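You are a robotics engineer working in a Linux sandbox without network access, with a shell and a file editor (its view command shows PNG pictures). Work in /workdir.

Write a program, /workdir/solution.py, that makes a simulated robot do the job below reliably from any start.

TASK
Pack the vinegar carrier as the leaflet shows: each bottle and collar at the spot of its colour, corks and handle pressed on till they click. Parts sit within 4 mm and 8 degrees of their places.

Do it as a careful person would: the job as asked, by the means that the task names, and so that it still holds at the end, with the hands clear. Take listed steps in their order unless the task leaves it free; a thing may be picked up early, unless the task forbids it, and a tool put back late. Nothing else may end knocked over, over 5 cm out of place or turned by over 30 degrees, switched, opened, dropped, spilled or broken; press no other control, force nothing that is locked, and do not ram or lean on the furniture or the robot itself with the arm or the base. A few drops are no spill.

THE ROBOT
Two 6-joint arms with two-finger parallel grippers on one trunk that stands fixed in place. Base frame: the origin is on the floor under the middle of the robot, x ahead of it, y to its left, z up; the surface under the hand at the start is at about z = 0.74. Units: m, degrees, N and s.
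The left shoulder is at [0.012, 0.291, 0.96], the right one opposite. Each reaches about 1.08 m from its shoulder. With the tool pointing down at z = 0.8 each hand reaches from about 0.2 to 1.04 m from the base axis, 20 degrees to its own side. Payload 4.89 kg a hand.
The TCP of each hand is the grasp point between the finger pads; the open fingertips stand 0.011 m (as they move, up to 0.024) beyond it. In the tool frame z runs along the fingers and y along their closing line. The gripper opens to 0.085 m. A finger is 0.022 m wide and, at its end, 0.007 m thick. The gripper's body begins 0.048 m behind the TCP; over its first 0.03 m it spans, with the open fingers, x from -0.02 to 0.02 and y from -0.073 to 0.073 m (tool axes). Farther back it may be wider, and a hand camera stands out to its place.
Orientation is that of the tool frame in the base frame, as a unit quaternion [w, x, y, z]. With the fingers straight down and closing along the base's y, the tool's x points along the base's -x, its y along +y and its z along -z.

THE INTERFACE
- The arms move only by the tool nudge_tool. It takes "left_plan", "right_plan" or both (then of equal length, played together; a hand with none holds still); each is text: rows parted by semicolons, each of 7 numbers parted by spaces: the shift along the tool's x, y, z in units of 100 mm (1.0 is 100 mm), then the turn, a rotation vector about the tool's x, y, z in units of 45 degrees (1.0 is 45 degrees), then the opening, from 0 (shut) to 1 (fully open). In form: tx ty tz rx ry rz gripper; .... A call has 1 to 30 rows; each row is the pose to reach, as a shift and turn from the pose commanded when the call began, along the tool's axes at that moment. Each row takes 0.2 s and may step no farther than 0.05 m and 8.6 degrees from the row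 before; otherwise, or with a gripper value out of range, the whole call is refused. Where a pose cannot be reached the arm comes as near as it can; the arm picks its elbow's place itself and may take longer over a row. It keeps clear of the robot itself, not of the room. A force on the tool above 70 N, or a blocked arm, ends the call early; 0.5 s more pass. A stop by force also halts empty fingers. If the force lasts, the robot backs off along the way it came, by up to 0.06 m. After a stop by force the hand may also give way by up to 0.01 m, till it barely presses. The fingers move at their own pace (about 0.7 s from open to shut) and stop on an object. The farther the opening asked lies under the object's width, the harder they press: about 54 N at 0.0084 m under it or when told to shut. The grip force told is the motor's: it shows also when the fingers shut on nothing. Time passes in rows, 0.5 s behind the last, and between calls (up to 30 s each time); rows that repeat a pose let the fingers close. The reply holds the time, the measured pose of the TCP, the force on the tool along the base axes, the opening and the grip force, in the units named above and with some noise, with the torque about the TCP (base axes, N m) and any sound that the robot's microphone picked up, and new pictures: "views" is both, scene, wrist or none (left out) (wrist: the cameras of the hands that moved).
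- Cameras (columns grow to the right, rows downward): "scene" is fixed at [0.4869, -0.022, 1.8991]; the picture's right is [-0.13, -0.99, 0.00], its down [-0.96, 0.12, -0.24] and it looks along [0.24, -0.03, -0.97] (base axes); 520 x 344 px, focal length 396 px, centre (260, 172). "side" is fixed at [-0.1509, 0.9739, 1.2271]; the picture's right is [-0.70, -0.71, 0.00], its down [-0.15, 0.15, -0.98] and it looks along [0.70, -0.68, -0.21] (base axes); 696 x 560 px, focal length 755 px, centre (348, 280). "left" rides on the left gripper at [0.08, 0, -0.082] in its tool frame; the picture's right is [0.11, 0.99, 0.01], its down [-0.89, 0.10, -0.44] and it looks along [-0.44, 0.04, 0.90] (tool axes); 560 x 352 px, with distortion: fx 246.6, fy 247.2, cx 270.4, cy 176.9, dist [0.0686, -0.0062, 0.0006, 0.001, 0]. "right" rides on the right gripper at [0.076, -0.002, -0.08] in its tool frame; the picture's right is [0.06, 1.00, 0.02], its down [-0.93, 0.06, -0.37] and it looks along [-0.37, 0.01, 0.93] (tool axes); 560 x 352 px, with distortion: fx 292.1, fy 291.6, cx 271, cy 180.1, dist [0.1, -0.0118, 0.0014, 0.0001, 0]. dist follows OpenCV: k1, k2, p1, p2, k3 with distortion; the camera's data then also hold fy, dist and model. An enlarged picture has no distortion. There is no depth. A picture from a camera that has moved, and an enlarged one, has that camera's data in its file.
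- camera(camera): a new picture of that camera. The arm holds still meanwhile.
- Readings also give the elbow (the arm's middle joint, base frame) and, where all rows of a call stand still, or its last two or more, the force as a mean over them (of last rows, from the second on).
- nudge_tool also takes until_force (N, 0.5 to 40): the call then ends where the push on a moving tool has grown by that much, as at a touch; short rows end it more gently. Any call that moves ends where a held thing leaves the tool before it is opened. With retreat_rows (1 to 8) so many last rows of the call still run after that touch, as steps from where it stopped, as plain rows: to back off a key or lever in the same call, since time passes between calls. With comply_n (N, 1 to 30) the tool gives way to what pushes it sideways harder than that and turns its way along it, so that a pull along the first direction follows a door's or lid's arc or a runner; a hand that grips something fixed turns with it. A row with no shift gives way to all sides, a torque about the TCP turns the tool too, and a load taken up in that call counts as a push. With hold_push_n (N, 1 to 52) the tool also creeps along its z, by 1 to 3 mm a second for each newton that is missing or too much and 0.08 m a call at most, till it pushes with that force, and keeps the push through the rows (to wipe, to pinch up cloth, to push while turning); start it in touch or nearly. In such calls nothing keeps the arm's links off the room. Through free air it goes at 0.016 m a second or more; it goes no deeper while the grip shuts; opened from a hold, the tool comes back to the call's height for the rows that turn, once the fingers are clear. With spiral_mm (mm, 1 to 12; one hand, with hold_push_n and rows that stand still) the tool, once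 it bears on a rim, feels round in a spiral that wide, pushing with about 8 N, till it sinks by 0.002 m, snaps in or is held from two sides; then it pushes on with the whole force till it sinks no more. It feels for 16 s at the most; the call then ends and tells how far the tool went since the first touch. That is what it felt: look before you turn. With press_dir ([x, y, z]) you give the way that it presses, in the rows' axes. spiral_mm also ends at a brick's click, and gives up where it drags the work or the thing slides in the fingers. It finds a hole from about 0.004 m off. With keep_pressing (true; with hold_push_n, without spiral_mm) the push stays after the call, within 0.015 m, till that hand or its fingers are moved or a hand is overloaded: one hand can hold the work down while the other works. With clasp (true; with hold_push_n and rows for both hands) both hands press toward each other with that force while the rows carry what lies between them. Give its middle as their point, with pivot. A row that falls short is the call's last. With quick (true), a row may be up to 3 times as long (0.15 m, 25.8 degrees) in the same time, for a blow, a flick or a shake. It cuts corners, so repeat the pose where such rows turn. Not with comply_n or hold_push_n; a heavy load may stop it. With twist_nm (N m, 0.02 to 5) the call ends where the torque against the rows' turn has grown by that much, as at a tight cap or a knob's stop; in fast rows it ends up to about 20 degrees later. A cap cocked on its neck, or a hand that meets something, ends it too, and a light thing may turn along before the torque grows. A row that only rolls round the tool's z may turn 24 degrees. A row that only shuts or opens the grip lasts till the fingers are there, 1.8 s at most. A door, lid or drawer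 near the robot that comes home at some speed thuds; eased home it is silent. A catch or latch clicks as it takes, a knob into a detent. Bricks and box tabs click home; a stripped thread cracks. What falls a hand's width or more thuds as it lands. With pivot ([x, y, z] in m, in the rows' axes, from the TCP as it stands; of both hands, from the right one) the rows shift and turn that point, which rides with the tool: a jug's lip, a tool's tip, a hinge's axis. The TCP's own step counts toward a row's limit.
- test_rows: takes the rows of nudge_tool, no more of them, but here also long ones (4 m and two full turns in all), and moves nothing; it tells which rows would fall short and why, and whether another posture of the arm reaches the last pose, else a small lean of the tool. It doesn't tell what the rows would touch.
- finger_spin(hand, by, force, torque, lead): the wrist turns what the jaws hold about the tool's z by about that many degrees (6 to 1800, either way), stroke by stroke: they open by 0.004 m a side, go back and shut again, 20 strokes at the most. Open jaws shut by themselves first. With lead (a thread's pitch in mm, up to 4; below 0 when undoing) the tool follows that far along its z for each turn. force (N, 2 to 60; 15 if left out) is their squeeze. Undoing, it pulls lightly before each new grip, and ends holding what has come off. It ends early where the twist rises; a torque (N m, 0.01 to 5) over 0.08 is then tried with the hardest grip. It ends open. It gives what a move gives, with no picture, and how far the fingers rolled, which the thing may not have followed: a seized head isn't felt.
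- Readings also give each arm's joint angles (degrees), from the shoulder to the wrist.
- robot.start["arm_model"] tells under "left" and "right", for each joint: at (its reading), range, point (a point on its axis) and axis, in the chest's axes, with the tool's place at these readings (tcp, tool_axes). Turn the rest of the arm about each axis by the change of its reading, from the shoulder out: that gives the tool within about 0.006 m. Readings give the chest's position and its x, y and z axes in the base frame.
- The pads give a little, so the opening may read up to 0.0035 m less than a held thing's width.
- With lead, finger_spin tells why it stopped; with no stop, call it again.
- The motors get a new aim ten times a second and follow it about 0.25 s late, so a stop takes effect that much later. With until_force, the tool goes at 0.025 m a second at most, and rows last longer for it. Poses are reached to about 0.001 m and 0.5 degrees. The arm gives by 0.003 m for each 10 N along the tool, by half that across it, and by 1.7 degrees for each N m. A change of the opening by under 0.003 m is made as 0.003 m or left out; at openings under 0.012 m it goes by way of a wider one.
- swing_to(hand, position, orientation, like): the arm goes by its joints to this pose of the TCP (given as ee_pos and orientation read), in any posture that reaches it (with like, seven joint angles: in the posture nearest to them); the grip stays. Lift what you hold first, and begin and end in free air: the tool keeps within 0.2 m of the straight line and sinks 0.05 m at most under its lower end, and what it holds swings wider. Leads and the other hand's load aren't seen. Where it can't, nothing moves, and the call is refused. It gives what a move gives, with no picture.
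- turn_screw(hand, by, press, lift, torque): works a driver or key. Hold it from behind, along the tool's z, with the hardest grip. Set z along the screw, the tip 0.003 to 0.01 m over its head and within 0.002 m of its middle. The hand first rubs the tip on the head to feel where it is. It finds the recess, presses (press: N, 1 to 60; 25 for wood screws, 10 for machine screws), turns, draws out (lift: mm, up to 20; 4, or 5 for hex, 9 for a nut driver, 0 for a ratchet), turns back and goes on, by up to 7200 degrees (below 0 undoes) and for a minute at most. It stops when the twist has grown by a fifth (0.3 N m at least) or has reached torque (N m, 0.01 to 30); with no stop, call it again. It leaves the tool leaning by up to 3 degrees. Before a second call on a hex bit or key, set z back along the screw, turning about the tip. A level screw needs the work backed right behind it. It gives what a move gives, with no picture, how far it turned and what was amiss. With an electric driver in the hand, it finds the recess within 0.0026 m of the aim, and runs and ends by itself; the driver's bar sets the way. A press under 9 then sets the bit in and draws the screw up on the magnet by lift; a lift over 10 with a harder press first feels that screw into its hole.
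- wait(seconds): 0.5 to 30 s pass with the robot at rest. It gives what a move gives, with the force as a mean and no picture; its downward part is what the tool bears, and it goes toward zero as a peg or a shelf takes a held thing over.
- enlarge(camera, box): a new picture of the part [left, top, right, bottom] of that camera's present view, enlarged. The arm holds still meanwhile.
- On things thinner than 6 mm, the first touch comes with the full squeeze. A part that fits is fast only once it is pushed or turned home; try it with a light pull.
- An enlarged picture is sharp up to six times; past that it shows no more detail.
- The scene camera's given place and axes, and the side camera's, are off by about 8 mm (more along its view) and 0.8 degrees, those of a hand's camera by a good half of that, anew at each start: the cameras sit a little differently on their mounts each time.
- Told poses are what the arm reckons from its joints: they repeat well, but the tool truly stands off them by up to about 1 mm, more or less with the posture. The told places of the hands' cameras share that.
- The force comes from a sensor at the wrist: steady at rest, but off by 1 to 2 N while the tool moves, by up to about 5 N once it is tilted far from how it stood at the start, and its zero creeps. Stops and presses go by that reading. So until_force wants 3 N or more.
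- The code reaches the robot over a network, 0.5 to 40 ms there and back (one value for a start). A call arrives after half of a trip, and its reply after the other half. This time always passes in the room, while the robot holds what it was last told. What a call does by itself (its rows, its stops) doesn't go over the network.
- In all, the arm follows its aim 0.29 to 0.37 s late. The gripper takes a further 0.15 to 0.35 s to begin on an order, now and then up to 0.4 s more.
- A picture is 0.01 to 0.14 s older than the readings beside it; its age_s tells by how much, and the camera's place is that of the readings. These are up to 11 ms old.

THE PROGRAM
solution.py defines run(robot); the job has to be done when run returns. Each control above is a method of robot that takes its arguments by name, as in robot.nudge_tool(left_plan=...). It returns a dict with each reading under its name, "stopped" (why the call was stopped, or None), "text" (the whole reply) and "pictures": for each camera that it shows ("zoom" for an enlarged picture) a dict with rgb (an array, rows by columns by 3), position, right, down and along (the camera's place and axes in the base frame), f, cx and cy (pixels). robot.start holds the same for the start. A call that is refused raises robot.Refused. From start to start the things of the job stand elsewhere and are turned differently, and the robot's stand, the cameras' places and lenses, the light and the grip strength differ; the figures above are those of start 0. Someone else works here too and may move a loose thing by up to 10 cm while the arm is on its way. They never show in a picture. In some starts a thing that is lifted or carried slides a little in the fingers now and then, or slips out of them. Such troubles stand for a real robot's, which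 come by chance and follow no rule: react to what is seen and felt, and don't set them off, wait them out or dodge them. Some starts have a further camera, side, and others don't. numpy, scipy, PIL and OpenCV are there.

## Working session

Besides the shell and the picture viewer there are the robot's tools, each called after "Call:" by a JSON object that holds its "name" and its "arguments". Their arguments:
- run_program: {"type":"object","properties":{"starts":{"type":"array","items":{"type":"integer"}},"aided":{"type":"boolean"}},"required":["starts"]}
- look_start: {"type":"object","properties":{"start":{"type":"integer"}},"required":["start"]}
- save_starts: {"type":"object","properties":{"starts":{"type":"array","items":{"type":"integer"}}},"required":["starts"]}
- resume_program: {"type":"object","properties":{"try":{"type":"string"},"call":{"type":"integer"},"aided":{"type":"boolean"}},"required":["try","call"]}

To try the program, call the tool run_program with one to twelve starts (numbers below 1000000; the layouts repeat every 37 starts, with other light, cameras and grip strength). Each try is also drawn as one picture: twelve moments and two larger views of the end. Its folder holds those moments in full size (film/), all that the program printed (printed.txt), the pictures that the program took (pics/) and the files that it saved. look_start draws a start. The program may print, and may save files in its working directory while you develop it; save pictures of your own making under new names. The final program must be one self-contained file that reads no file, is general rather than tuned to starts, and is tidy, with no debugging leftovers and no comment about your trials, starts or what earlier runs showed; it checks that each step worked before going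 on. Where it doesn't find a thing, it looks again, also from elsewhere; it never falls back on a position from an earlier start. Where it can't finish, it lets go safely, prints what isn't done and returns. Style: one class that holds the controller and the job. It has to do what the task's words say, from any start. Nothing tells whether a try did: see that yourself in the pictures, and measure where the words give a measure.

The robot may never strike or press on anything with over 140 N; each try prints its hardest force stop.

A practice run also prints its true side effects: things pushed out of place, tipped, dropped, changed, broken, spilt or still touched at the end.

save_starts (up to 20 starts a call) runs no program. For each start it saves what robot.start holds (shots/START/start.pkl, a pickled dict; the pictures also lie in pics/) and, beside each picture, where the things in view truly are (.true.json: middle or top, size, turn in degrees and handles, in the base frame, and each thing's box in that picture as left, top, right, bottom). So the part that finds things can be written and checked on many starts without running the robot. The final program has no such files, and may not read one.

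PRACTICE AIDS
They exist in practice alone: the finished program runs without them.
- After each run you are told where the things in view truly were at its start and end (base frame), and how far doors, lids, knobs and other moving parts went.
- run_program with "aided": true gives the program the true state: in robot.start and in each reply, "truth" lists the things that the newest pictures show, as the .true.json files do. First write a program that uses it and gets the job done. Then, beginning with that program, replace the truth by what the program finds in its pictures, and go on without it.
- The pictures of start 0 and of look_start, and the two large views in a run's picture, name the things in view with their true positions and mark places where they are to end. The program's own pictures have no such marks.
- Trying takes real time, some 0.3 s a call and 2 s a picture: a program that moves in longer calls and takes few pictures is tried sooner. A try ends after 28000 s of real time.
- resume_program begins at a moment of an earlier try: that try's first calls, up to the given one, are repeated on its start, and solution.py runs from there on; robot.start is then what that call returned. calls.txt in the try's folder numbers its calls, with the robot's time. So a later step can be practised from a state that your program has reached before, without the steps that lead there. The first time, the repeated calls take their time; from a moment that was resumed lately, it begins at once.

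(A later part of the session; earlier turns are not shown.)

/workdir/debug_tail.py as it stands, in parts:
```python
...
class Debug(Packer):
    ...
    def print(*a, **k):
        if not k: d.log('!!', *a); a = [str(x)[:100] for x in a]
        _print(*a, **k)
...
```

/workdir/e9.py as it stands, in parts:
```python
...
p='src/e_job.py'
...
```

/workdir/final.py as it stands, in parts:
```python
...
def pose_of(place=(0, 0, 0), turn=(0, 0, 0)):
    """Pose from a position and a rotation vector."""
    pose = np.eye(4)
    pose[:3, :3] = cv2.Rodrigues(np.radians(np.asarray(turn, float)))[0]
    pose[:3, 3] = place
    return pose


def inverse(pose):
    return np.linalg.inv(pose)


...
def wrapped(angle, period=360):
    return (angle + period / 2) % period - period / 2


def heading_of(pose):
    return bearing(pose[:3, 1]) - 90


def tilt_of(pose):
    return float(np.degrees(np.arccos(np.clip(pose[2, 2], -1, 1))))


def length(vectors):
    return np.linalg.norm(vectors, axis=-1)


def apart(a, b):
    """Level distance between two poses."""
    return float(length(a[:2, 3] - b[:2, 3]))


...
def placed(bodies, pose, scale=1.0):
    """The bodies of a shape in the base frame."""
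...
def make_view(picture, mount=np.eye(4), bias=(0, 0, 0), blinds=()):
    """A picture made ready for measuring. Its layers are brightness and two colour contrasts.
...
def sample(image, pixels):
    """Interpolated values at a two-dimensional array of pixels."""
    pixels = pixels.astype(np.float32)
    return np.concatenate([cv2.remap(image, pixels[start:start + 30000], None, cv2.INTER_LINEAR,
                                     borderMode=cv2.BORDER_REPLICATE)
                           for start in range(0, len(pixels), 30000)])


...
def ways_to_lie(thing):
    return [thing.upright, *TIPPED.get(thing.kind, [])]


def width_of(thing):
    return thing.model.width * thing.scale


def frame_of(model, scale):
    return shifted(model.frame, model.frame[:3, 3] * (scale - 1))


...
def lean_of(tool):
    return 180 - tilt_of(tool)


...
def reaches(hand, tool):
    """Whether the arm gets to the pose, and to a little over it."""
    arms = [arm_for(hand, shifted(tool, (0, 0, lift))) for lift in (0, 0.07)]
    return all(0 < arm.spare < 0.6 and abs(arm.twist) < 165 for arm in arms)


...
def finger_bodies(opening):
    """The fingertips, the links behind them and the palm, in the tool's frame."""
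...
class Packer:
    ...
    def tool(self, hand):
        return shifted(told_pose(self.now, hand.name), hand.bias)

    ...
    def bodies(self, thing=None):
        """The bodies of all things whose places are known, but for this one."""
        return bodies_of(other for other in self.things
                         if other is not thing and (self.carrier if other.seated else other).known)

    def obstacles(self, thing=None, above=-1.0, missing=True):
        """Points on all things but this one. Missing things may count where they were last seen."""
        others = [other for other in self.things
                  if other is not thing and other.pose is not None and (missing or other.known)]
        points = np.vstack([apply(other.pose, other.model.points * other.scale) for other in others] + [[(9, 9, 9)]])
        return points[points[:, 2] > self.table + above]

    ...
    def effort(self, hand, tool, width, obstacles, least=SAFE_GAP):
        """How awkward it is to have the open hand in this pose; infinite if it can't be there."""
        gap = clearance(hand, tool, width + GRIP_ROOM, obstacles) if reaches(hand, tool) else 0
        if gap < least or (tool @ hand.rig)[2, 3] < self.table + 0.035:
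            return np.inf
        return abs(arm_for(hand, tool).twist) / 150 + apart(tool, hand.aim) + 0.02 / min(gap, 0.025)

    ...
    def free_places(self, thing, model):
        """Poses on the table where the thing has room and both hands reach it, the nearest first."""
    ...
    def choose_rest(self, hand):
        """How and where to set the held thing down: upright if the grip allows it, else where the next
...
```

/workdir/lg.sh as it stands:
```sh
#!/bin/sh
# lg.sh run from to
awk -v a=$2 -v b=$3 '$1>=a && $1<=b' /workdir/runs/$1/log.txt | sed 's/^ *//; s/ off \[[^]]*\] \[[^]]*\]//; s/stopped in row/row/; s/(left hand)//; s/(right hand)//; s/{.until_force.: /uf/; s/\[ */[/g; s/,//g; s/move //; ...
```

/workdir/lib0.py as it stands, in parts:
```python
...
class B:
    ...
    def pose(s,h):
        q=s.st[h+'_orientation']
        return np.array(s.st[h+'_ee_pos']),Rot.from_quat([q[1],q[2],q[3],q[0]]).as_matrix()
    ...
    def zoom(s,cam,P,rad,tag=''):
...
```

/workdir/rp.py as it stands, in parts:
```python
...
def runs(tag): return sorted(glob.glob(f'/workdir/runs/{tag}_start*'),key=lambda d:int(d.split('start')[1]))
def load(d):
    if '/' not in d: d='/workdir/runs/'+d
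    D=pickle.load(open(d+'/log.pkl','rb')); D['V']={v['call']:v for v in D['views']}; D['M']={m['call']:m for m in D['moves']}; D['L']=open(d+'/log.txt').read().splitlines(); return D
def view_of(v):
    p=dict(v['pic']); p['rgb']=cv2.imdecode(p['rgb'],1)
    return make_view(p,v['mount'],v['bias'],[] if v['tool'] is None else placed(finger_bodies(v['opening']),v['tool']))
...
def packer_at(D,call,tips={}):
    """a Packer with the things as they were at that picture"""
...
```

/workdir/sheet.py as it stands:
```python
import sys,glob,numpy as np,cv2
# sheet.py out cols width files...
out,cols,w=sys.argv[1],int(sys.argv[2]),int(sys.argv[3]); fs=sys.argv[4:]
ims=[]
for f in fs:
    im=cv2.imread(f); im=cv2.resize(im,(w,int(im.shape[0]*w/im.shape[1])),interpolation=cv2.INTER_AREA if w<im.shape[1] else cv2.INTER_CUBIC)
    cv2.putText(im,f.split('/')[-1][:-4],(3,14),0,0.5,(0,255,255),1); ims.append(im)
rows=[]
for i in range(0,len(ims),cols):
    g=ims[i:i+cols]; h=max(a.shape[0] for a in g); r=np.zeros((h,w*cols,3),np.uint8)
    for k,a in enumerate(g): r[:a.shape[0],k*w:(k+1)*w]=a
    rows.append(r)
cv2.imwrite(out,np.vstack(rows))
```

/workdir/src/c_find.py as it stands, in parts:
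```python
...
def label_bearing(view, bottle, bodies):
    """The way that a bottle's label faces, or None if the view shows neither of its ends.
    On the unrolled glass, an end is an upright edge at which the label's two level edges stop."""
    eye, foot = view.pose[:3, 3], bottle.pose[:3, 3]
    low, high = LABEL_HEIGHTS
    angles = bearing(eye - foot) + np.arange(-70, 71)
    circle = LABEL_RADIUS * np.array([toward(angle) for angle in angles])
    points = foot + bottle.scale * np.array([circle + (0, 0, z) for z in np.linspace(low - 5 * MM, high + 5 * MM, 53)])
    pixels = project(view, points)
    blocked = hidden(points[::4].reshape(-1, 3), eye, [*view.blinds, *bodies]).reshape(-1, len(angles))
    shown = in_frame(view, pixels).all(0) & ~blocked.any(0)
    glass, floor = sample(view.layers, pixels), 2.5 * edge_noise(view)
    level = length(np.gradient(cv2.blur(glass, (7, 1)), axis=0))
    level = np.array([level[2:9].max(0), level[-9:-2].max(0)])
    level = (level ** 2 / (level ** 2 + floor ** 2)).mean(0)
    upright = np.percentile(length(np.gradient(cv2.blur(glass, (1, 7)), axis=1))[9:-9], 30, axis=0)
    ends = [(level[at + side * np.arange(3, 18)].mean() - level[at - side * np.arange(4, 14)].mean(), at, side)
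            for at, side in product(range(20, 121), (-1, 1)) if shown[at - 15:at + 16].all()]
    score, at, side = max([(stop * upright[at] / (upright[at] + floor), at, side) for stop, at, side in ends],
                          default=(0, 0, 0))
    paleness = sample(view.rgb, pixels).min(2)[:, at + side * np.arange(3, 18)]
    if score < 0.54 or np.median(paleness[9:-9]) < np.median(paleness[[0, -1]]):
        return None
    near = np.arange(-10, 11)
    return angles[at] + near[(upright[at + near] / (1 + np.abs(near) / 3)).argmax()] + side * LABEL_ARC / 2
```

Call:
{"name": "run_program", "arguments": {"starts": [29,30], "aided": true}}

```text
start 29: the program ran to its end; ended at 822 s after 539 calls; force stops 0; side effects: none; picture: runs/030_start29/film.png
truly, at the start (base frame, m): bottle carrier middle [0.677, 0.233, 0.833], turned -144.0 degrees; raspberry vinegar bottle middle [0.7, 0.402, 0.81], turned -56.0 degrees; red neck collar middle [0.67, -0.088, 0.738], turned 144.0 degrees; tarragon vinegar bottle middle [0.687, 0.61, 0.81], turned 42.0 degrees; green neck collar middle [0.722, -0.19, 0.738], turned 120.0 degrees; honey vinegar bottle middle [0.52, 0.319, 0.81], turned -54.0 degrees; yellow neck collar middle [0.719, 0.003, 0.738], turned 111.0 degrees; cork stopper middle [0.596, -0.232, 0.743], turned 87.0 degrees; cork stopper middle [0.535, 0.01, 0.743], turned 72.0 degrees; cork stopper middle [0.455, -0.083, 0.743], turned 43.0 degrees; oak handle middle [0.782, -0.028, 0.738], turned -97.0 degrees
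truly, at the end (base frame, m): bottle carrier middle [0.558, 0.173, 0.833], turned -144.0 degrees; raspberry vinegar bottle middle [0.606, 0.207, 0.817], turned -146.0 degrees; red neck collar middle [0.606, 0.207, 0.869], turned 173.0 degrees; tarragon vinegar bottle middle [0.56, 0.173, 0.817], turned -148.0 degrees; green neck collar middle [0.559, 0.173, 0.869], turned 141.0 degrees; honey vinegar bottle middle [0.512, 0.14, 0.817], turned -145.0 degrees; yellow neck collar middle [0.512, 0.14, 0.869], turned 166.0 degrees; cork stopper middle [0.606, 0.207, 0.895], turned 117.0 degrees; cork stopper middle [0.511, 0.036, 0.742], turned -53.0 degrees; cork stopper middle [0.512, 0.14, 0.895], turned 58.0 degrees; oak handle middle [0.782, -0.028, 0.738], turned -97.0 degrees
Setback: stopped in row 1 (left hand): the held thing left the tool; the commanded pose is now the m
Setback: the cork has moved
Setback: the fingers missed the cork
Setback: the cork has moved
Setback: the cork has moved
Setback: the cork has moved
Setback: the fingers missed the cork
Setback: the cork has moved
Setback: the cork has moved
Setback: the cork has moved
Setback: the cork has moved
Setback: stopped in row 18 (left hand): the held thing left the tool; the commanded pose is now the 
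Not done: cork, handle.
off 1.7/-2 2.1/-4 1.1/-1 1.6 1.2 1.0 1.6 58.8 0.9 355.6
calls 539 clock 822.1 cpu 55 carrier cork cork cork cork cork cork

start 30: the program ran to its end; ended at 573 s after 409 calls; force stops 0; side effects: none; picture: runs/030_start30/film.png
truly, at the start (base frame, m): bottle carrier middle [0.647, 0.091, 0.844], turned 27.0 degrees; raspberry vinegar bottle middle [0.692, 0.436, 0.819], turned 160.0 degrees; red neck collar middle [0.856, -0.262, 0.739], turned 4.0 degrees; tarragon vinegar bottle middle [0.601, 0.241, 0.819], turned 100.0 degrees; green neck collar middle [0.628, -0.081, 0.739], turned 65.0 degrees; honey vinegar bottle middle [0.74, 0.28, 0.819], turned 21.0 degrees; yellow neck collar middle [0.782, -0.208, 0.739], turned -79.0 degrees; cork stopper middle [0.713, -0.072, 0.746], turned 19.0 degrees; cork stopper middle [0.71, -0.228, 0.746], turned 143.0 degrees; cork stopper middle [0.9, 0.072, 0.745], turned -174.0 degrees; oak handle middle [0.818, -0.034, 0.739], turned -80.0 degrees
truly, at the end (base frame, m): bottle carrier middle [0.647, 0.091, 0.844], turned 27.0 degrees; raspberry vinegar bottle middle [0.589, 0.063, 0.827], turned 22.0 degrees; red neck collar middle [0.589, 0.063, 0.884], turned 33.0 degrees; tarragon vinegar bottle middle [0.647, 0.092, 0.827], turned 26.0 degrees; green neck collar middle [0.647, 0.092, 0.884], turned 102.0 degrees; honey vinegar bottle middle [0.704, 0.12, 0.827], turned 27.0 degrees; yellow neck collar middle [0.704, 0.121, 0.884], turned -57.0 degrees; cork stopper middle [0.589, 0.063, 0.913], turned 1.0 degrees; cork stopper middle [0.704, 0.12, 0.913], turned -165.0 degrees; cork stopper middle [0.647, 0.092, 0.913], turned -133.0 degrees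; oak handle middle [0.647, 0.091, 0.948], turned -153.0 degrees
Setback: the carrier is not where it was seen
Setback: the carrier is not where it was seen
The carrier is packed.
off 1.7/-5 1.0/-1 0.8/0 1.7 1.0 1.7 1.7 1.0 0.9 0.1
calls 409 clock 572.8 cpu 24
```

```bash
cd /workdir && cp v/solution_029.py solution.py && grep -n -E '!!|\*\*|== ' runs/030_start29/log.txt | sed -n '8,60p' | cut -c1-130 | cut -d: -f2-
```

```text
269 364.2 == pack cork
300 402.4 == pack cork
314 422.6 !! Setback: stopped in row 1 (left hand): the held thing left the tool; the commanded pose is now the measured one
316 425.6 == pack cork
327 454.4 !! Setback: the cork has moved
327 454.4 == pack cork
338 477.3 !! Setback: the fingers missed the cork
338 477.3 == pack cork
341 480.7 ** moved cork stopper [477.  44. 743.] by 67 tilt 180
345 495.0 !! Setback: the cork has moved
345 495.0 == pack cork
352 516.0 !! Setback: the cork has moved
352 516.0 == pack cork
359 535.8 !! Setback: the cork has moved
359 535.8 == pack cork
392 575.2 == pack cork
404 602.2 !! Setback: the fingers missed the cork
404 602.2 == pack cork
408 605.4 == bring cork
426 631.8 == bring cork
442 653.7 == bring cork
461 681.5 !! Setback: the cork has moved
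461 681.5 == pack cork
465 685.5 == bring cork
485 721.1 !! Setback: the cork has moved
485 721.1 == pack cork
494 740.1 !! Setback: the cork has moved
494 740.1 == pack cork
499 748.3 == bring cork
521 787.9 !! Setback: the cork has moved
521 787.9 == pack cork
526 796.2 == bring cork
534 813.7 !! Setback: stopped in row 18 (left hand): the held thing left the tool; the commanded pose is now the measured one
538 822.1 !! Not done: cork, handle.
539 822.1 ** moved cork stopper [511.  36. 742.] by 35 tilt 67
539 822.1 !! calls 539 clock 822.1 cpu 55 carrier cork cork cork cork cork cork
```

```bash
cd /workdir && ./lg.sh 030_start29 300 359
```

```text
300 r 1 [606.3 206.7 932. ] F [0.8 1.5 4.3] op 0.0/0.0 g 86.5 
300 == pack cork
301 r 3 [605.4 206.5 1028.7] F [0.2 0.0 -0.4] op 0.0/0.0 g 75.9 
302 r 18 [318.9 -419.4 1119.1] F [-0.1 1.0 -0.6] op 0.0/0.0 g 75.7 
303 l 13 [489.9 50.5 1030. ] F [0.8 0.4 -0.1] op 43.7/43.8 g 0.1 
304 M left cork True sup 0.84/0.77 sh 1.00 [534.8 10.6 730.5] d [0.3 0.5] err [-0.2 0.6 0.5] tilt 0
306 l 2 [536. 11.8 1030.1] F [0.6 0.2 -0.4] op 43.7/43.8 g 0.2 
307 l 6 [535.6 11.6 805.2] F [0.3 0.8 -0.8] op 43.7/43.8 g 0.5 
308 M left cork True sup 0.92/0.91 sh 1.00 [535.1 9.6 730.5] d [0.3 -1. ] err [0.1 -0.4 0.5] tilt 0
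309 l 2 [536.3 9.5 786. ] F [1.1 1.1 -0.1] op 43.7/43.8 g 0.0 
310 l 6 [536.1 9.6 765.1] F [1.2 0.1 0.1] op 43.7/43.8 g 0.7 uf6} 
311 l 3 [536.1 9.6 765.2] F [1.0 0.6 0.6] op 27.3/0.0 g 95.8 
312 took cork sup 0.76/0.72 sh 0.98 [0.8 -0.5 21.7] d [-0.2 -0.6 0.1] raw [0. 0. 0.] 0.0 err [0.2 -0.5 0.5] tilt 0
313 l 2 [536. 9.7 815.1] F [0.4 0.7 0.2] op 25.7/0.0 g 1.1 
314 l 6 [535.6 9.5 824.2] F [0.6 1.1 -0.1] op 0.0/0.0 g 68.4 row 1 : the held thing left the tool 
314 !! Setback: row 1 : the held thing left the tool; the commanded pose is now the measured one
315 l 3 [535.9 9.5 824.2] F [1.0 1.2 -0.5] op 0.0/0.0 g 76.4 
316 l 3 [535.9 9.5 824.2] F [0.8 1.1 -0.6] op 43.3/43.8 g 0.3 
316 == pack cork
317 l 6 [535.1 10. 1030.8] F [0.0 1.3 -0.9] op 43.3/43.8 g 0.0 
318 l 14 [319.2 499.2 1120.3] F [0.2 0.4 0.5] op 43.3/43.8 g 0.0 
320 M scene cork True sup 0.49/0.38 sh 1.00 [475.4 45.2 730.5] d [-0.3 0.3] 
321 l 11 [431.9 85.4 1030. ] F [0.7 1.9 -0.1] op 43.3/43.8 g 0.0 
322 M left cork True sup 0.71/0.57 sh 1.00 [471.6 48.5 730.5] d [-5.4 3.4] 
324 M left rack True sup 0.86/0.81 sh 1.00 [616.4 -76.3 730.5] d [-1.8 3.3] 
325 l 8 [472.3 48.7 1030.2] F [0.3 1.5 -0.2] op 43.3/43.8 g 0.1 
326 l 23 [472.4 48.7 805. ] F [0.1 0.8 0.2] op 43.3/43.8 g 0.0 uf8} 
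327 M left cork True sup 0.72/0.63 sh 1.00 [469.6 41.9 730.5] d [-2. -6.6] 
327 !! Setback: the cork has moved
327 == pack cork
328 l 6 [471.7 48.8 1030.8] F [0.0 0.8 -0.9] op 43.3/43.8 g 0.0 
329 l 8 [425.5 82.6 1029.8] F [0.9 0.4 -0.4] op 43.3/43.8 g 0.0 
330 M left cork True sup 0.70/0.60 sh 1.00 [472.4 47.9 730.5] d [2.8 6. ] 
332 l 3 [472.4 47.6 1030.8] F [0.8 1.1 0.0] op 43.3/43.8 g 0.0 
333 l 23 [473.2 47.6 805. ] F [0.6 0.3 0.2] op 43.3/43.8 g 0.1 uf8} 
334 M left cork True sup 0.64/0.59 sh 1.00 [473.6 49.9 730.5] d [1.2 2. ] 
335 l 2 [473.6 50.3 785.6] F [0.2 0.8 0.5] op 43.3/43.8 g 0.1 
336 l 6 [473.9 50. 765.6] F [0.6 0.8 0.7] op 43.3/43.8 g 0.1 uf6} 
337 l 3 [473.9 50.2 766. ] F [0.1 0.3 0.8] op 16.0/0.0 g 96.0 
338 l 3 [473.9 50.1 766. ] F [0.2 0.5 0.1] op 43.7/43.8 g 0.2 
338 !! Setback: the fingers missed the cork
338 == pack cork
339 l 7 [473.7 49.9 1030.6] F [0.5 0.6 0.2] op 43.3/43.8 g 0.0 
340 l 3 [429.1 89.7 1030.2] F [0.5 0.9 -0.7] op 43.7/43.8 g 0.2 
341 ** moved cork stopper [477. 44. 743.] by 67 tilt 180
341 M left cork True sup 0.73/0.62 sh 1.00 [473.5 49.2 730.5] d [-0.1 -0.8] err [-3.5 5.2 0.5] tilt 180
343 l 14 [473.8 49.2 1030.8] F [0.2 0.7 -0.1] op 43.7/43.8 g 0.1 
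344 l 23 [473.4 48.9 804.9] F [0.7 0.7 -0.1] op 43.7/43.8 g 0.1 uf8} 
345 M left cork True sup 0.56/0.43 sh 1.00 [481.8 48.5 730.5] d [8.3 -0.7] err [4.8 4.5 0.5] tilt 180
345 !! Setback: the cork has moved
345 == pack cork
346 l 6 [473.4 49.2 1031. ] F [1.2 0.7 -0.4] op 43.7/43.8 g 0.0 
347 l 14 [437. 87.6 1030.8] F [1.0 0.8 -0.1] op 43.7/43.8 g 0.1 
348 M left cork True sup 0.72/0.64 sh 1.00 [473.6 49.2 730.5] d [-8.2 0.7] err [-3.4 5.2 0.5] tilt 180
350 l 20 [473.7 48.8 1030.5] F [0.6 1.1 -0.8] op 43.7/43.8 g 0.0 
351 l 23 [473.5 49. 805.1] F [0.8 0.2 -0.2] op 43.7/43.8 g 0.0 uf8} 
352 M left cork False sup 0.35/0.16 sh 1.00 [481.9 47.6 730.5] d [8.3 -1.6] err [4.9 3.6 0.5] tilt 180
352 !! Setback: the cork has moved
352 == pack cork
353 l 6 [473.8 48.6 1030. ] F [0.9 0.8 -0.8] op 43.7/43.8 g 0.0 
354 l 20 [428.6 89.2 1030.4] F [0.5 0.4 0.0] op 43.7/43.8 g 0.1 
355 M left cork True sup 0.76/0.65 sh 1.00 [473.4 48.9 730.5] d [-0.2 -0.3] err [-3.6 4.9 0.5] tilt 180
357 l 8 [473.8 48.6 1029.9] F [0.8 0.7 -0.7] op 43.7/43.8 g 0.1 
358 l 23 [473.1 49.2 805.1] F [0.5 0.5 -0.3] op 43.7/43.8 g 0.2 uf8} 
359 M left cork True sup 0.68/0.61 sh 1.00 [471.3 41.9 730.5] d [-2. -7.] err [-5.7 -2.1 0.5] tilt 180
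359 !! Setback: the cork has moved
359 == pack cork
```

```bash
cd /workdir && ./lg.sh 030_start29 392 539 | grep -v -E "^[0-9]+ [lr] [0-9]+ .*g 0\.[0-9] *$" | cut -c1-140
```

```text
392 r 1 [511. 139.2 933.2] F [0.0 0.7 0.4] op 0.0/0.0 g 72.1 
392 == pack cork
393 r 3 [511.2 138.7 1030.8] F [-0.5 0.5 -0.6] op 0.0/0.0 g 72.5 
394 r 15 [317.4 -418.7 1119.4] F [-0.4 0.7 -0.5] op 0.0/0.0 g 72.3 
396 M left cork True sup 0.69/0.58 sh 1.00 [473.8 48.3 730.5] d [-2.9 4.3] err [-3.2 4.3 0.5] tilt 180
399 l 23 [474.3 47.9 805.3] F [0.8 0.3 1.3] op 43.7/43.8 g 0.3 uf8} 
400 M left cork True sup 0.66/0.57 sh 1.00 [474.8 50.9 730.5] d [1. 2.6] err [-2.2 6.9 0.5] tilt 180
402 l 6 [475. 50.5 765.3] F [0.7 0.5 0.7] op 43.7/43.8 g 0.6 uf6} 
403 l 3 [475. 50.3 766.3] F [-0.1 0.3 2.5] op 16.0/0.0 g 95.5 
404 !! Setback: the fingers missed the cork
404 == pack cork
407 M left cork True sup 0.83/0.73 sh 1.00 TIP 180 [478. 45. 730.5] d [3.2 -5.9] 
408 == bring cork
411 M left cork True sup 0.79/0.73 sh 1.00 TIP 180 [477.7 44.6 730.5] d [-0.3 -0.4] 
413 l 8 [480.6 35.3 757.9] F [2.8 0.8 -3.5] op 43.7/43.8 g 0.3 uf6} 
414 l 3 [481.8 35.3 757.8] F [2.6 0.5 -3.8] op 27.3/0.0 g 95.3 
415 took cork sup 0.64/0.55 sh 0.95 [-3.2 -0.9 17.8] d [1. -0.9 0.9] raw [0. 0. 0.] -0.0 err [-1.8 1.4 0.5] tilt 180
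416 l 2 [481.6 35.6 807.6] F [2.4 0.1 -5.7] op 27.3/0.0 g 95.6 
417 l 6 [481.1 35.7 1030.9] F [2.3 0.7 -4.1] op 27.3/0.0 g 95.5 
418 l 4 [471.3 -6.6 1030.6] F [2.2 0.9 -2.4] op 27.3/0.0 g 95.9 
419 grip cork sup 0.85/0.77 sh 1.00 [-5.8 -0.1 18.2] d [-2.6 0.8 0.4] raw [-2.6 0.8 0.4] -5.0 err [-1.2 0.5 -1.9] tilt 180
420 l 6 [471.1 -6.6 798.8] F [2.3 0.3 -2.8] op 27.3/0.0 g 95.5 
421 l 12 [470.9 -6.3 758.3] F [1.4 0.4 -2.0] op 27.3/0.0 g 95.7 uf4} row 12 : touch 
425 M left cork True sup 0.80/0.69 sh 1.00 TIP 180 [462.5 1.8 730.5] d [0.3 1.4] err [-0.5 0.8 0.5] tilt 180
426 == bring cork
429 M left cork True sup 0.75/0.64 sh 1.00 TIP 180 [462. 0.8 730.5] d [-0.5 -0.9] err [-1. -0.2 0.5] tilt 180
431 l 8 [470. -4.1 756.9] F [1.5 0.5 -1.8] op 44.5/43.8 g 0.4 uf6} 
432 l 3 [470.1 -4.1 757. ] F [1.6 0.4 -1.4] op 27.3/0.0 g 95.8 
433 took cork sup 0.84/0.75 sh 1.00 [-4. -0.4 15.9] d [-0.2 -0.4 -0.1] raw [0. 0. 0.] -0.0 err [-0.6 -0.2 0.5] tilt 180
434 l 3 [469.7 -4.2 807.1] F [1.5 0.1 -2.7] op 27.3/0.0 g 95.2 
435 grip cork sup 0.93/0.87 sh 1.00 [-5.1 -0.3 16.9] d [-1.1 0.1 1. ] raw [-1.1 0.1 1. ] 0.1 err [-0. -0.2 -0.9] tilt 180
436 l 1 [469.7 -4.1 798.4] F [2.1 0.9 -1.6] op 27.3/0.0 g 95.8 
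437 l 12 [470.7 -4. 757.3] F [1.3 0.6 -1.3] op 27.3/0.0 g 95.2 uf4} row 12 : touch 
441 M left cork True sup 0.81/0.69 sh 1.00 TIP 180 [463.1 2. 730.5] d [0.8 1.2] 
442 == bring cork
445 M left cork True sup 0.72/0.64 sh 1.00 TIP 180 [462.8 0.9 730.5] d [-0.4 -1.1] 
447 l 8 [472.4 -1.1 757.2] F [1.4 0.9 -0.3] op 43.7/43.8 g 0.1 uf6} 
448 l 3 [472.4 -1.1 757.4] F [1.5 1.4 0.1] op 27.3/0.0 g 95.1 
449 took cork sup 0.63/0.55 sh 0.95 [-3.3 0.7 17.2] d [0.3 0.8 0.7] raw [0. 0. 0.] 0.0 err [-0.6 1.4 0.5] tilt 180
450 l 6 [470.1 -5.9 807.9] F [2.0 1.0 -2.7] op 27.3/0.0 g 95.5 
451 grip cork sup 0.74/0.63 sh 1.00 [-5.6 0.3 17.6] d [-2.3 -0.5 0.4] raw [-2.3 -0.5 0.4] 1.8 err [0.8 -0.2 -2.1] tilt 180
452 l 1 [468. -4. 800.] F [2.4 0.7 -2.5] op 27.3/0.0 g 95.9 
453 l 12 [468.3 -4.1 758. ] F [2.9 0.3 -2.3] op 27.3/0.0 g 96.2 uf4} row 12 : touch 
457 M left cork True sup 0.77/0.69 sh 1.00 [458. 8.8 730.5] d [-4.4 6.4] 
461 M left cork False sup 0.55/0.48 sh 1.00 [455.4 2.3 730.5] d [-2.6 -6.5] 
461 !! Setback: the cork has moved
461 == pack cork
464 M left cork True sup 0.79/0.66 sh 1.00 TIP 180 [462.1 2.9 730.5] d [4.1 -5.9] 
465 == bring cork
468 M left cork True sup 0.67/0.61 sh 1.00 TIP 180 [462.3 3. 730.5] d [0.2 0. ] 
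470 l 8 [462.2 -6.5 758.2] F [2.5 -0.4 -3.8] op 43.7/43.8 g 0.0 uf6} 
471 l 3 [462.3 -6.6 758.3] F [1.3 0.8 -0.8] op 27.3/0.0 g 95.6 
472 took cork sup 0.67/0.60 sh 0.95 [-4. -0.7 17.7] d [0.7 -0.7 0.9] raw [0. 0. 0.] 0.0 err [-1.4 1.9 0.5] tilt 180
473 l 10 [471.6 -0.8 808.3] F [1.8 0.8 -1.7] op 27.3/0.0 g 95.4 
474 grip cork sup 0.88/0.80 sh 1.00 [-6.2 0.2 18. ] d [-2.2 0.9 0.3] raw [-2.2 0.9 0.3] -4.6 err [-0.4 -0.2 -1.4] tilt 180
475 l 1 [470.1 -1.3 799.3] F [1.5 1.0 -1.6] op 27.3/0.0 g 95.7 
476 l 12 [470.6 -1.2 758.5] F [1.9 0.2 -1.8] op 27.3/0.0 g 95.6 uf4} row 12 : touch 
480 M left cork True sup 0.74/0.70 sh 1.00 [456.2 10. 730.5] d [-5.3 6. ] err [-5.8 6. 0.5] tilt 180
485 M right cork True sup 0.55/0.49 sh 1.00 [456.2 1.4 730.5] d [-0.1 -8.6] err [-5.8 -2.6 0.5] tilt 180
485 !! Setback: the cork has moved
485 == pack cork
489 M left cork True sup 0.71/0.67 sh 1.00 [456.6 9.5 730.5] d [0.4 8.1] err [-5.4 5.5 0.5] tilt 180
494 M right cork False sup 0.41/0.37 sh 1.00 [457.3 1.4 730.5] d [0.8 -8.1] err [-4.7 -2.6 0.5] tilt 180
494 !! Setback: the cork has moved
494 == pack cork
498 M left cork True sup 0.79/0.65 sh 1.00 TIP 180 [462. 5.1 730.5] d [5.4 -4.4] err [-0. 1.1 0.5] tilt 180
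499 == bring cork
502 M left cork True sup 0.71/0.62 sh 1.00 TIP 180 [462.2 4.9 730.5] d [0.2 -0.2] err [0.2 0.9 0.5] tilt 180
504 l 8 [458.4 -4.1 757.8] F [2.4 0.3 -4.9] op 44.5/43.8 g 0.2 uf6} 
505 l 3 [458.4 -4.1 757.9] F [2.7 0.3 -4.2] op 26.9/0.0 g 95.5 
506 took cork sup 0.81/0.76 sh 0.95 [-4.4 -0.5 16.7] d [-0.3 -0.5 -0.2] raw [0. 0. 0.] -0.0 err [-0. 0.6 0.5] tilt 180
507 l 15 [470.4 0.6 808.1] F [2.3 1.0 -1.9] op 26.9/0.0 g 95.3 
508 l 6 [469.4 0.6 1030.4] F [2.8 0.9 -2.3] op 26.9/0.0 g 95.2 
509 l 1 [470.6 0.9 1030.8] F [3.1 1.4 -1.2] op 26.9/0.0 g 95.6 
510 grip cork sup 0.93/0.87 sh 1.00 [-6.1 0.1 17.6] d [-1.8 0.6 1. ] raw [-1.8 0.6 1. ] 0.0 err [-0.4 -0.2 -1.6] tilt 180
511 l 6 [470.1 0.6 799.4] F [2.0 0.1 -1.2] op 26.9/0.0 g 95.6 
512 l 12 [470.1 1.1 757.9] F [1.8 1.2 -0.9] op 26.9/0.0 g 95.8 uf4} row 12 : touch 
516 M left cork True sup 0.71/0.57 sh 1.00 [458.2 11. 730.5] d [-3.7 6.4] err [-3.8 6. 0.5] tilt 180
521 M right cork False sup 0.37/0.28 sh 1.00 [460.7 4.2 730.5] d [2.5 -6.8] err [-1.3 -0.8 0.5] tilt 180
521 !! Setback: the cork has moved
521 == pack cork
525 M left cork True sup 0.78/0.67 sh 1.00 TIP 180 [462.3 6. 730.5] d [4. -5.] err [0.3 1. 0.5] tilt 180
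526 == bring cork
529 M left cork True sup 0.73/0.65 sh 1.00 TIP 180 [462.3 5.5 730.5] d [0.1 -0.5] err [0.3 0.5 0.5] tilt 180
531 l 8 [455. -1.6 757.8] F [1.9 -0.2 -3.3] op 43.3/43.8 g 0.1 uf6} 
532 l 3 [455.1 -1.4 757.9] F [2.3 -0.1 -3.3] op 27.3/0.0 g 95.7 
533 took cork sup 0.79/0.73 sh 0.95 [-4.2 -0.8 16.9] d [-0.4 -0.7 -0.3] raw [0. 0. 0.] -0.0 err [-0.6 1. 0.5] tilt 180
534 l 18 [469.1 -0.4 808.3] F [2.8 1.3 -2.6] op 0.0/0.0 g 39.6 row 18 : the held thing left the tool 
534 !! Setback: row 18 : the held thing left the tool; the commanded pose is now the measured one
535 l 3 [469.1 -0.5 808.3] F [2.7 0.9 -2.8] op 0.0/0.0 g 76.5 
538 !! Not done: cork handle.
539 ** moved cork stopper [511. 36. 742.] by 35 tilt 67
539 !! calls 539 clock 822.1 cpu 55 carrier cork cork cork cork cork cork
```

```bash
cd /workdir && R=runs/030_start29 && python3 sheet.py v/s1.png 3 420 $R/m322_cork.jpg $R/m327_cork.jpg $R/m407_cork.jpg $R/m411_cork.jpg $R/m415_held_cork.jpg $R/m457_cork.jpg && cat > w2.py <<'E'
from rp import *
D=load('030_start29')
for call in (419,435):
    v=D['V'][call]; P=packer_at(D,call); h=P.hands[0]
    c=min([c for c in P.corks if not c.seated],key=lambda c:apart(c.pose,v['tool'])); h.held=c; h.grip=v['grip']; h.width=width_of(c)
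    print('tool lean',lean_of(v['tool']),'cam z',(v['tool']@h.rig)[2,3]-P.table)
    ob=P.obstacles(c)
    for m in ways_to_lie(c):
        fr=frame_of(m,c.scale); t=fr@inverse(h.grip)
        print(' tip %.0f lean %.0f cam z %.3f'%(tilt_of(m.frame),lean_of(t),(t@h.rig)[2,3]),end=' ')
        pl=list(islice(P.free_places(c,m),0,1500,7)); ef=[P.effort(h,p@t,h.width,ob) for p in pl]
        print('places',len(pl),'reach',sum(reaches(h,p@t) for p in pl),'ok',sum(np.isfinite(ef)),'far %.2f'%max(apart(p,c.pose) for p in pl))
    m,place,own=P.choose_rest(h); print('chosen',tilt_of(m.frame),place[:3,3])
E
python3 w2.py
```

```text
tool lean 48.01735404810401 cam z 0.4140850198274295
 tip 0 lean 132 cam z -0.115 places 43 reach 34 ok 0 far 0.28
 tip 69 lean 63 cam z -0.017 places 215 reach 159 ok 0 far 0.24
 tip 90 lean 42 cam z 0.032 places 215 reach 191 ok 0 far 0.24
 tip 180 lean 48 cam z 0.141 places 43 reach 20 ok 18 far 0.28
chosen 180.0 [ 0.46 -0.    0.73]
tool lean 48.15209074291516 cam z 0.190564844166504
 tip 0 lean 132 cam z -0.115 places 43 reach 35 ok 0 far 0.28
 tip 69 lean 63 cam z -0.018 places 215 reach 158 ok 0 far 0.24
 tip 90 lean 42 cam z 0.030 places 215 reach 181 ok 0 far 0.24
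 tip 180 lean 48 cam z 0.140 places 43 reach 20 ok 18 far 0.28
chosen 180.0 [0.46 0.   0.73]
```

View /workdir/v/s1.png

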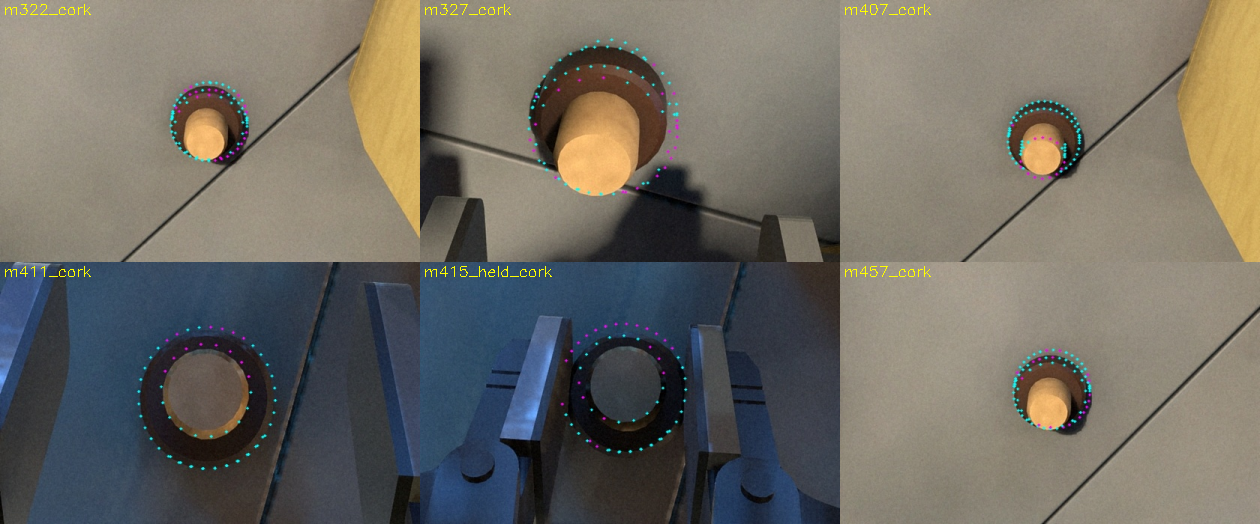

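```bash
cd /workdir && ./lg.sh 030_start30 0 75 | grep -E "carrier|calib|!!" | cut -c1-150; R=runs/030_start30; python3 sheet.py v/s2.png 3 420 $(ls $R/m0[2-5]*_carrier.jpg | head -6); grep -E "label|took yellow|M.*yellow bottle|measure.*yellow bottle" runs/030_start29/log.txt | head -14 | cut -c1-150; cat lab3.py | head -40
```

```text
5 M scene carrier True sup 0.94/0.92 sh 1.00 [641.7 92.3 740. ] d [3.3 2.7] err [-5.3 1.3 4. ] tilt 0 yaw -0.5
26 M left carrier False sup 0.44/0.43 sh 0.83 [637.8 86.8 731. ] d [0.4 -2.1] err [-9.2 -4.2 -5. ] tilt 0 yaw 1.8
26 calib left sup 0.44 scale 0.9773 [0.7 -1.2 6.1] [0.1 -0.1 -0.1] table 0.7310 [0. 0. 0.] [0. 0. -9.] None None err [-9.2 -4.2 -5. ] tilt 0 yaw 1.8
26 !! Setback: the carrier is not where it was seen
29 M scene carrier True sup 0.93/0.91 sh 1.00 [642.8 92.2 731. ] d [4.4 2.6] err [-4.2 1.2 -5. ] tilt 0 yaw -0.5
39 M left carrier False sup 0.45/0.44 sh 0.83 [637.7 86.8 730.9] d [0.3 -2. ] err [-9.3 -4.2 -5.1] tilt 0 yaw 1.9
39 calib left sup 0.45 scale 0.9773 [0.7 -1.1 6. ] [0.1 -0.1 -0.1] table 0.7309 [0. 0. 0.] [0. 0. -9.1] None None err [-9.3 -4.2 -5.1] tilt 0 yaw 1.9
39 !! Setback: the carrier is not where it was seen
42 M scene carrier True sup 0.93/0.91 sh 1.00 [642.8 92.2 730.9] d [4.4 2.5] err [-4.2 1.2 -5.1] tilt 0 yaw -0.5
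52 M left carrier True sup 0.60/0.53 sh 0.83 [640. 90.4 731. ] d [2.6 1.5] err [-7. -0.6 -5. ] tilt 0 yaw -0.5
62 calib left sup 0.91 scale 1.0182 [0.6 2.3 8.3] [0.4 0.2 -0. ] table 0.7310 [0. 0. 0.] [9. 2.2 -9. ] -1 ('red' 'green' 'yellow') err [-0.6 0.1 -0.5]
69 M right carrier True sup 0.83/0.79 sh 1.00 [647.7 91.5 731. ] d [1.3 0.4] err [0.7 0.5 -0.5] tilt 0 yaw 0.2
 42  66.8 measure left yellow bottle True sup 0.58/0.48 sh 1.00 [686.3 611.1 730.5] d [-0.1  0.3] err [166.3 292.1   0. ] tilt 0
 80 129.6 measure left yellow bottle True sup 0.86/0.83 sh 1.00 [520.3 318.8 730.5] d [-2.2  1.1] err [ 0.3 -0.2  0.1] tilt 0
 82 129.6 label yellow bottle True 1
 85 133.2 measure left yellow bottle True sup 0.89/0.86 sh 1.00 [520.1 318.9 730.5] d [-0.2  0.1] err [ 0.1 -0.1  0.1] tilt 0
 89 138.4 took yellow bottle sup 0.86/0.82 sh 0.95 [ 0.9  0.1 77.9] d [0.4 0.1 0.1] raw [0. 0. 0.] 0.0 err [-0.6 -0.8  0.1] tilt 0
101 157.0 measure left yellow bottle True sup 0.94/0.92 sh 0.98 [511.5 140.2 737.9] d [0.2 0.3] err [0.5 1.2 0.5] tilt 0
107 161.6 label red bottle True 1
131 195.7 label green bottle False 
135 198.5 label green bottle False 
140 201.1 label green bottle True 0
253 346.7 took yellow collar sup 0.96/0.94 sh 0.99 [ 0.4 -0.3 19. ] d [-0.1 -0.4 -0. ] raw [0. 0. 0.] 0.0 err [ 0.5 -0.7 -0.1] tilt 0
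258 352.1 measure left yellow bottle True sup 0.95/0.94 sh 0.76 [511.4 139.6 737.9] d [ 0.1 -0.3] err [0.4 0.6 0.5] tilt 0
261 353.3 measure left yellow bottle True sup 0.93/0.90 sh 0.55 [511.6 139.5 737.9] d [ 0.2 -0.1] err [0.6 0.5 0.5] tilt 0
377 557.2 measure right yellow bottle True sup 0.96/0.94 sh 0.71 [511.7 139.3 737.9] d [ 0.1 -0.2] err [0.7 0.3 0.5] tilt 0
from rp import *
src=open('src/c_find.py').read(); src=src[src.index('def label_bearing'):]
src=src.replace("    if score < 0.46:","    DBG.update(locals())\n    if score < 0.3:"); DBG={}; exec(src)
S=pickle.load(open('/tmp/lab.pkl','rb'))
out=[];ims=[]
for n,w,t,b,y in S:
    a=label_bearing(w,t,b)
    if a is not None:
        at,side=DBG['at'],DBG['side']; rgb=sample(w.rgb,DBG['pixels']); pale=rgb.min(2).astype(float)
        ins=np.median(pale[9:-9,at+side*np.arange(3,18)]); outs=np.median(pale[9:-9,at-side*np.arange(4,14)]); ab=np.median(pale[[0,1,-2,-1]][:,at+side*np.arange(3,18)])
        e=round(wrapped(a-y)); out.append((round(DBG['score'],2),e,round((ins+5)/(outs+5),2),round((ins+5)/(ab+5),2)))
        if abs(e)>3:
            im=cv2.resize((rgb[::-1]*1.3).clip(0,255).astype(np.uint8),None,fx=3,fy=3); im[:10,at*3]=(0,255,255); cv2.putText(im,str(out[-1]),(2,150),0,.45,(255,255,255)); ims.append(im)
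out.sort()
print([tuple(map(float,o)) for o in out if abs(o[1])>3]); g=np.array([o for o in out if abs(o[1])<=3]); print(len(g),np.sort(g[:,0])[:20],np.sort(g[:,2])[:20],np.sort(g[:,3])[:20])
while len(ims)%3: ims.append(0*ims[0])
cv2.imwrite('v/a.jpg',np.vstack([np.hstack(ims[i:i+3]) for i in range(0,len(ims),3)])[...,::-1])
```

```bash
cd /workdir && cat > w3.py <<'E'
from rp import *
import json
src=open('src/c_find.py').read(); src=src[src.index('def label_bearing'):]
src=src.replace("    if score < 0.54","    DBG.update(locals())\n    if score < 0.54"); DBG={}; exec(src)
D=load('030_start29'); v=D['V'][82]; P=packer_at(D,82); b=P.bottles[2]; y=[x for x in v['truth'] if 'honey' in x['name']][0]['yaw']-90
views=[view_of(v)]
for f in sorted(glob.glob('runs/029_start29/pics/*zoom.json')):
    j=json.load(open(f))
    if length(np.array(j['position'])-v['pic']['position'])<0.01:
        j['rgb']=cv2.imread(f[:-4]+'png')[...,::-1].copy(); views.append(make_view(j,v['mount'],v['bias'],views[0].blinds)); print(f,j['f'])
ims=[]
for w in views:
    a=label_bearing(w,b,P.bodies(b)); at=DBG['at']; print(a and wrapped(a-y),'score %.2f'%DBG['score'],at,DBG['side'],'true at',wrapped(y-DBG['side']*56-DBG['angles'][0],360)); print(DBG['upright'][at-10:at+11].round(1))
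    im=cv2.resize((sample(w.rgb,DBG['pixels'])[::-1]*1.3).clip(0,255).astype(np.uint8),(560,212)); im[:10,int(at*560/141)]=(0,255,255); ims.append(np.vstack([cv2.resize(w.rgb,(560,352)),im]))
cv2.imwrite('v/s3.png',np.hstack([ims[0],ims[-1]])[...,::-1])
E
python3 w3.py
```

```text
runs/029_start29/pics/099_zoom.json 695.3
runs/029_start29/pics/101_zoom.json 910.1
0.5783703456905869 score 0.84 63 1 true at 62.42162965430941
[ 1.1  1.   1.   0.8  0.8  0.6  0.7  3.9 12.1 28.9 35.5 17.2 13.3 10.2  7.4 13.6  5.2  1.7  0.6  0.7  0.4]
-0.5612561729656136 score 0.84 62 1 true at 62.561256172965614
[ 1.2  1.3  1.1  1.   0.8  0.4  1.   2.8  6.6 14.6 26.5 29.4 15.1  9.3  6.6  4.4  9.9  5.5  1.9  0.9  0.4]
-0.7844978588503864 score 0.87 62 1 true at 62.784497858850386
[ 1.1  1.   1.   1.   1.   0.8  0.6  2.7  7.5 20.2 35.  26.8 11.1 15.8  1.2 14.9  9.3  2.5  0.9  0.4  0.5]
```

```bash
cd /workdir && ./lg.sh 030_start29 86 102 && cat > w4.py <<'E'
from rp import *
import json
src=open('src/c_find.py').read(); src=src[src.index('def label_bearing'):]
src=src.replace("    if score < 0.54","    DBG.update(locals())\n    if score < 0.54"); DBG={}; exec(src)
D=load('030_start29'); v=D['V'][89]; P=packer_at(D,89); b=P.bottles[2]
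rig=inverse(v['tool'])@view_of(v).pose
vr=[w for w in D['views'] if w['cam']=='right'][-1]
ims=[]
for f in sorted(glob.glob('runs/029_start29/pics/*.json')):
    n=int(f.split('/')[-1][:3])
    if n<102 or 'scene' in f: continue
    j=json.load(open(f)); j['rgb']=cv2.imread(f[:-4]+'png')[...,::-1].copy()
    if n<119:
        w=make_view(j,v['mount'],v['bias']); tool=w.pose@inverse(rig); w.blinds=placed(finger_bodies(0.023),tool)
        b.pose=pose_of((tool@v['grip'])[:3,3]) if n>105 else pose_of((.5201,.3189,.7305))
        print(n,b.pose[:3,3]*1000,label_bearing(w,b,[]),'%.2f'%DBG['score'],'tool',heading_of(tool)); ims.append(cv2.resize(w.rgb,(420,264)))
    else:
        for vv in (v,vr):
            w=make_view(j,vv['mount'],vv['bias']); b.pose=pose_of((.511,.140,.7379)); a=label_bearing(w,b,[])
            if a: print(n,vv['cam'],round(wrapped(a+90)),'%.2f'%DBG['score'])
cv2.imwrite('v/s3.png',np.hstack(ims)[...,::-1])
E
python3 w4.py
```

```text
86 l 2 [519.2 317.9 920. ] F [0.3 0.0 0.4] op 39.4/39.1 g 0.0 
87 l 8 [519.6 317.8 887.9] F [0.6 -0.3 0.4] op 39.4/39.1 g 0.1 uf6} 
88 l 3 [519.8 318. 888. ] F [1.0 0.5 0.7] op 23.0/0.0 g 95.7 
89 took yellow bottle sup 0.86/0.82 sh 0.95 [0.9 0.1 77.9] d [0.4 0.1 0.1] raw [0. 0. 0.] 0.0 err [-0.6 -0.8 0.1] tilt 0
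90 l 18 [473.6 198.2 936.1] F [0.1 0.7 -5.0] op 23.0/0.0 g 96.3 
91 l 1 [473.7 197.5 958.2] F [0.2 -0.1 -5.0] op 23.0/0.0 g 95.6 
92 grip yellow bottle sup 0.91/0.88 sh 0.89 [0.9 0.1 77.9] d [0. 0. 0.] raw [0.3 -0.9 -0.1] 0.2 err [-0. -0.2 -0.7] tilt 0
93 M left carrier True sup 0.79/0.75 sh 0.60 [557.7 173.4 730.5] d [-0.3 0.2] err [-0.3 0.4 -0.2] tilt 0 yaw -0.4
94 l 7 [514.1 141.8 958.6] F [0.6 0.4 -4.6] op 23.0/0.0 g 96.0 
95 l 1 [511.3 139. 948.6] F [0.5 0.0 -4.5] op 23.0/0.0 g 95.2 
96 l 10 [510.7 139. 937.3] F [1.0 0.6 -4.6] op 23.0/0.0 g 95.4 uf4} 
97 l 15 [511.1 139.5 895.4] F [-0.2 0.4 -4.2] op 23.0/0.0 g 95.7 uf5} row 15 : touch 
98 l 3 [511.1 139.5 895.4] F [-0.2 0.7 -0.1] op 39.4/39.1 g 0.5 
99 l 4 [510.9 139.4 1030.7] F [0.4 -0.3 -0.5] op 39.8/39.1 g 0.4 
100 l 1 [510.9 139.3 1030.5] F [0.7 -0.4 -0.4] op 39.8/39.1 g 0.2 
101 M left yellow bottle True sup 0.94/0.92 sh 0.98 [511.5 140.2 737.9] d [0.2 0.3] err [0.5 1.2 0.5] tilt 0
102 M left carrier True sup 0.85/0.80 sh 0.62 [557.8 173.4 730.5] d [-0.2 0.2] err [-0.2 0.4 -0.2] tilt 0 yaw -0.3
102 == pack red bottle
105 [520.1 318.9 730.5] None 0.46 tool -54.726420414842934
110 [518.82 320.04 730.72] None 0.06 tool -54.71526431196799
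113 [474.8  200.15 800.77] None 0.14 tool -144.52273480396994
114 [474.78 200.14 800.75] None 0.15 tool -144.51881480152707
```

View /workdir/v/s3.png

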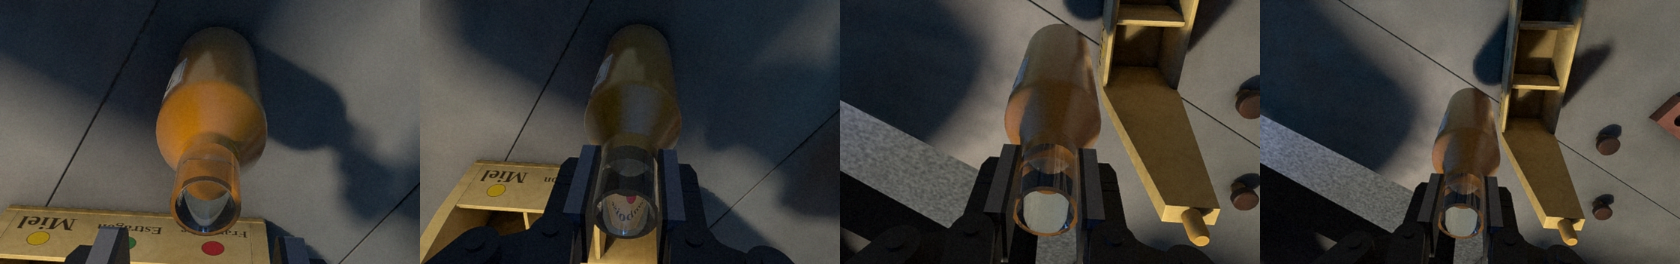

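```bash
cd /workdir && cat > w5.py <<'E'
from rp import *
N={'red':'rasp','green':'tarr','yellow':'honey'}
rows=[]
for tag in ('023','024','025','027','028','030'):
  for d in runs(tag):
    try: D=load(d)
    except Exception: continue
    for c,n in N.items():
        tr=[]
        for v in D['views']:
            B=[x for x in v['truth'] if n in x['name']]; C=[x for x in v['truth'] if 'carrier' in x['name']]
            if C: cy=C[0]['yaw']; cc=np.array(C[0]['centre'])
            if B and length((cc-B[0]['centre'])[:2])<0.11 and B[0]['centre'][2]>cc[2]-0.021: tr.append((v['call'],round(wrapped(B[0]['yaw']-cy),1),round((B[0]['centre'][2]-cc[2])*1000)))
        if not tr: continue
        held=[t for t in tr if t[2]>0]; st=[t for t in tr if t[2]<=0]
        if held and st:
            rows.append((held[-1][1],st[0][1],st[-1][1]))
            if abs(st[-1][1])>3.5: print(d.split('/')[-1],c,[t for i,t in enumerate(tr) if i==0 or abs(t[1]-tr[i-1][1])>0.6])
rows=np.array(rows); print(len(rows),'sd held/first/last',rows.std(0),'mean',rows.mean(0),'max',abs(rows).max(0),'sd steps',np.diff(rows).std(0))
E
python3 w5.py
```

```text
023_start76 red [(150, -4.0, 48)]
023_start80 yellow [(96, -4.0, 53)]
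023_start81 green [(93, 6.0, 52)]
023_start82 green [(105, 7.0, 53)]
023_start83 red [(170, 7.0, 50)]
023_start85 green [(142, -5.0, 48)]
023_start93 yellow [(148, -5.0, 49)]
024_start89 green [(117, -4.0, 47)]
024_start89 yellow [(91, -2.0, 48), (100, -7.0, -15)]
025_start113 yellow [(109, -5.0, 48)]
025_start115 green [(71, -5.0, 47)]
025_start115 yellow [(133, 5.0, 46)]
025_start117 green [(69, -1.0, 52), (78, -4.0, -17)]
025_start118 red [(141, -6.0, 50), (150, -5.0, -17)]
025_start130 red [(127, 0.0, 48), (136, -6.0, -15)]
025_start130 yellow [(152, -6.0, 49)]
028_start78 yellow [(153, -5.0, 49)]
030_start29 green [(151, -3.0, 45), (160, -4.0, -16)]
030_start30 red [(162, -4.0, 50), (171, -5.0, -17)]
123 sd held/first/last [2.2  2.41 2.39] mean [-0.29 -0.46 -0.47] max [7. 7. 7.] sd steps [0.95 0.4 ]
```

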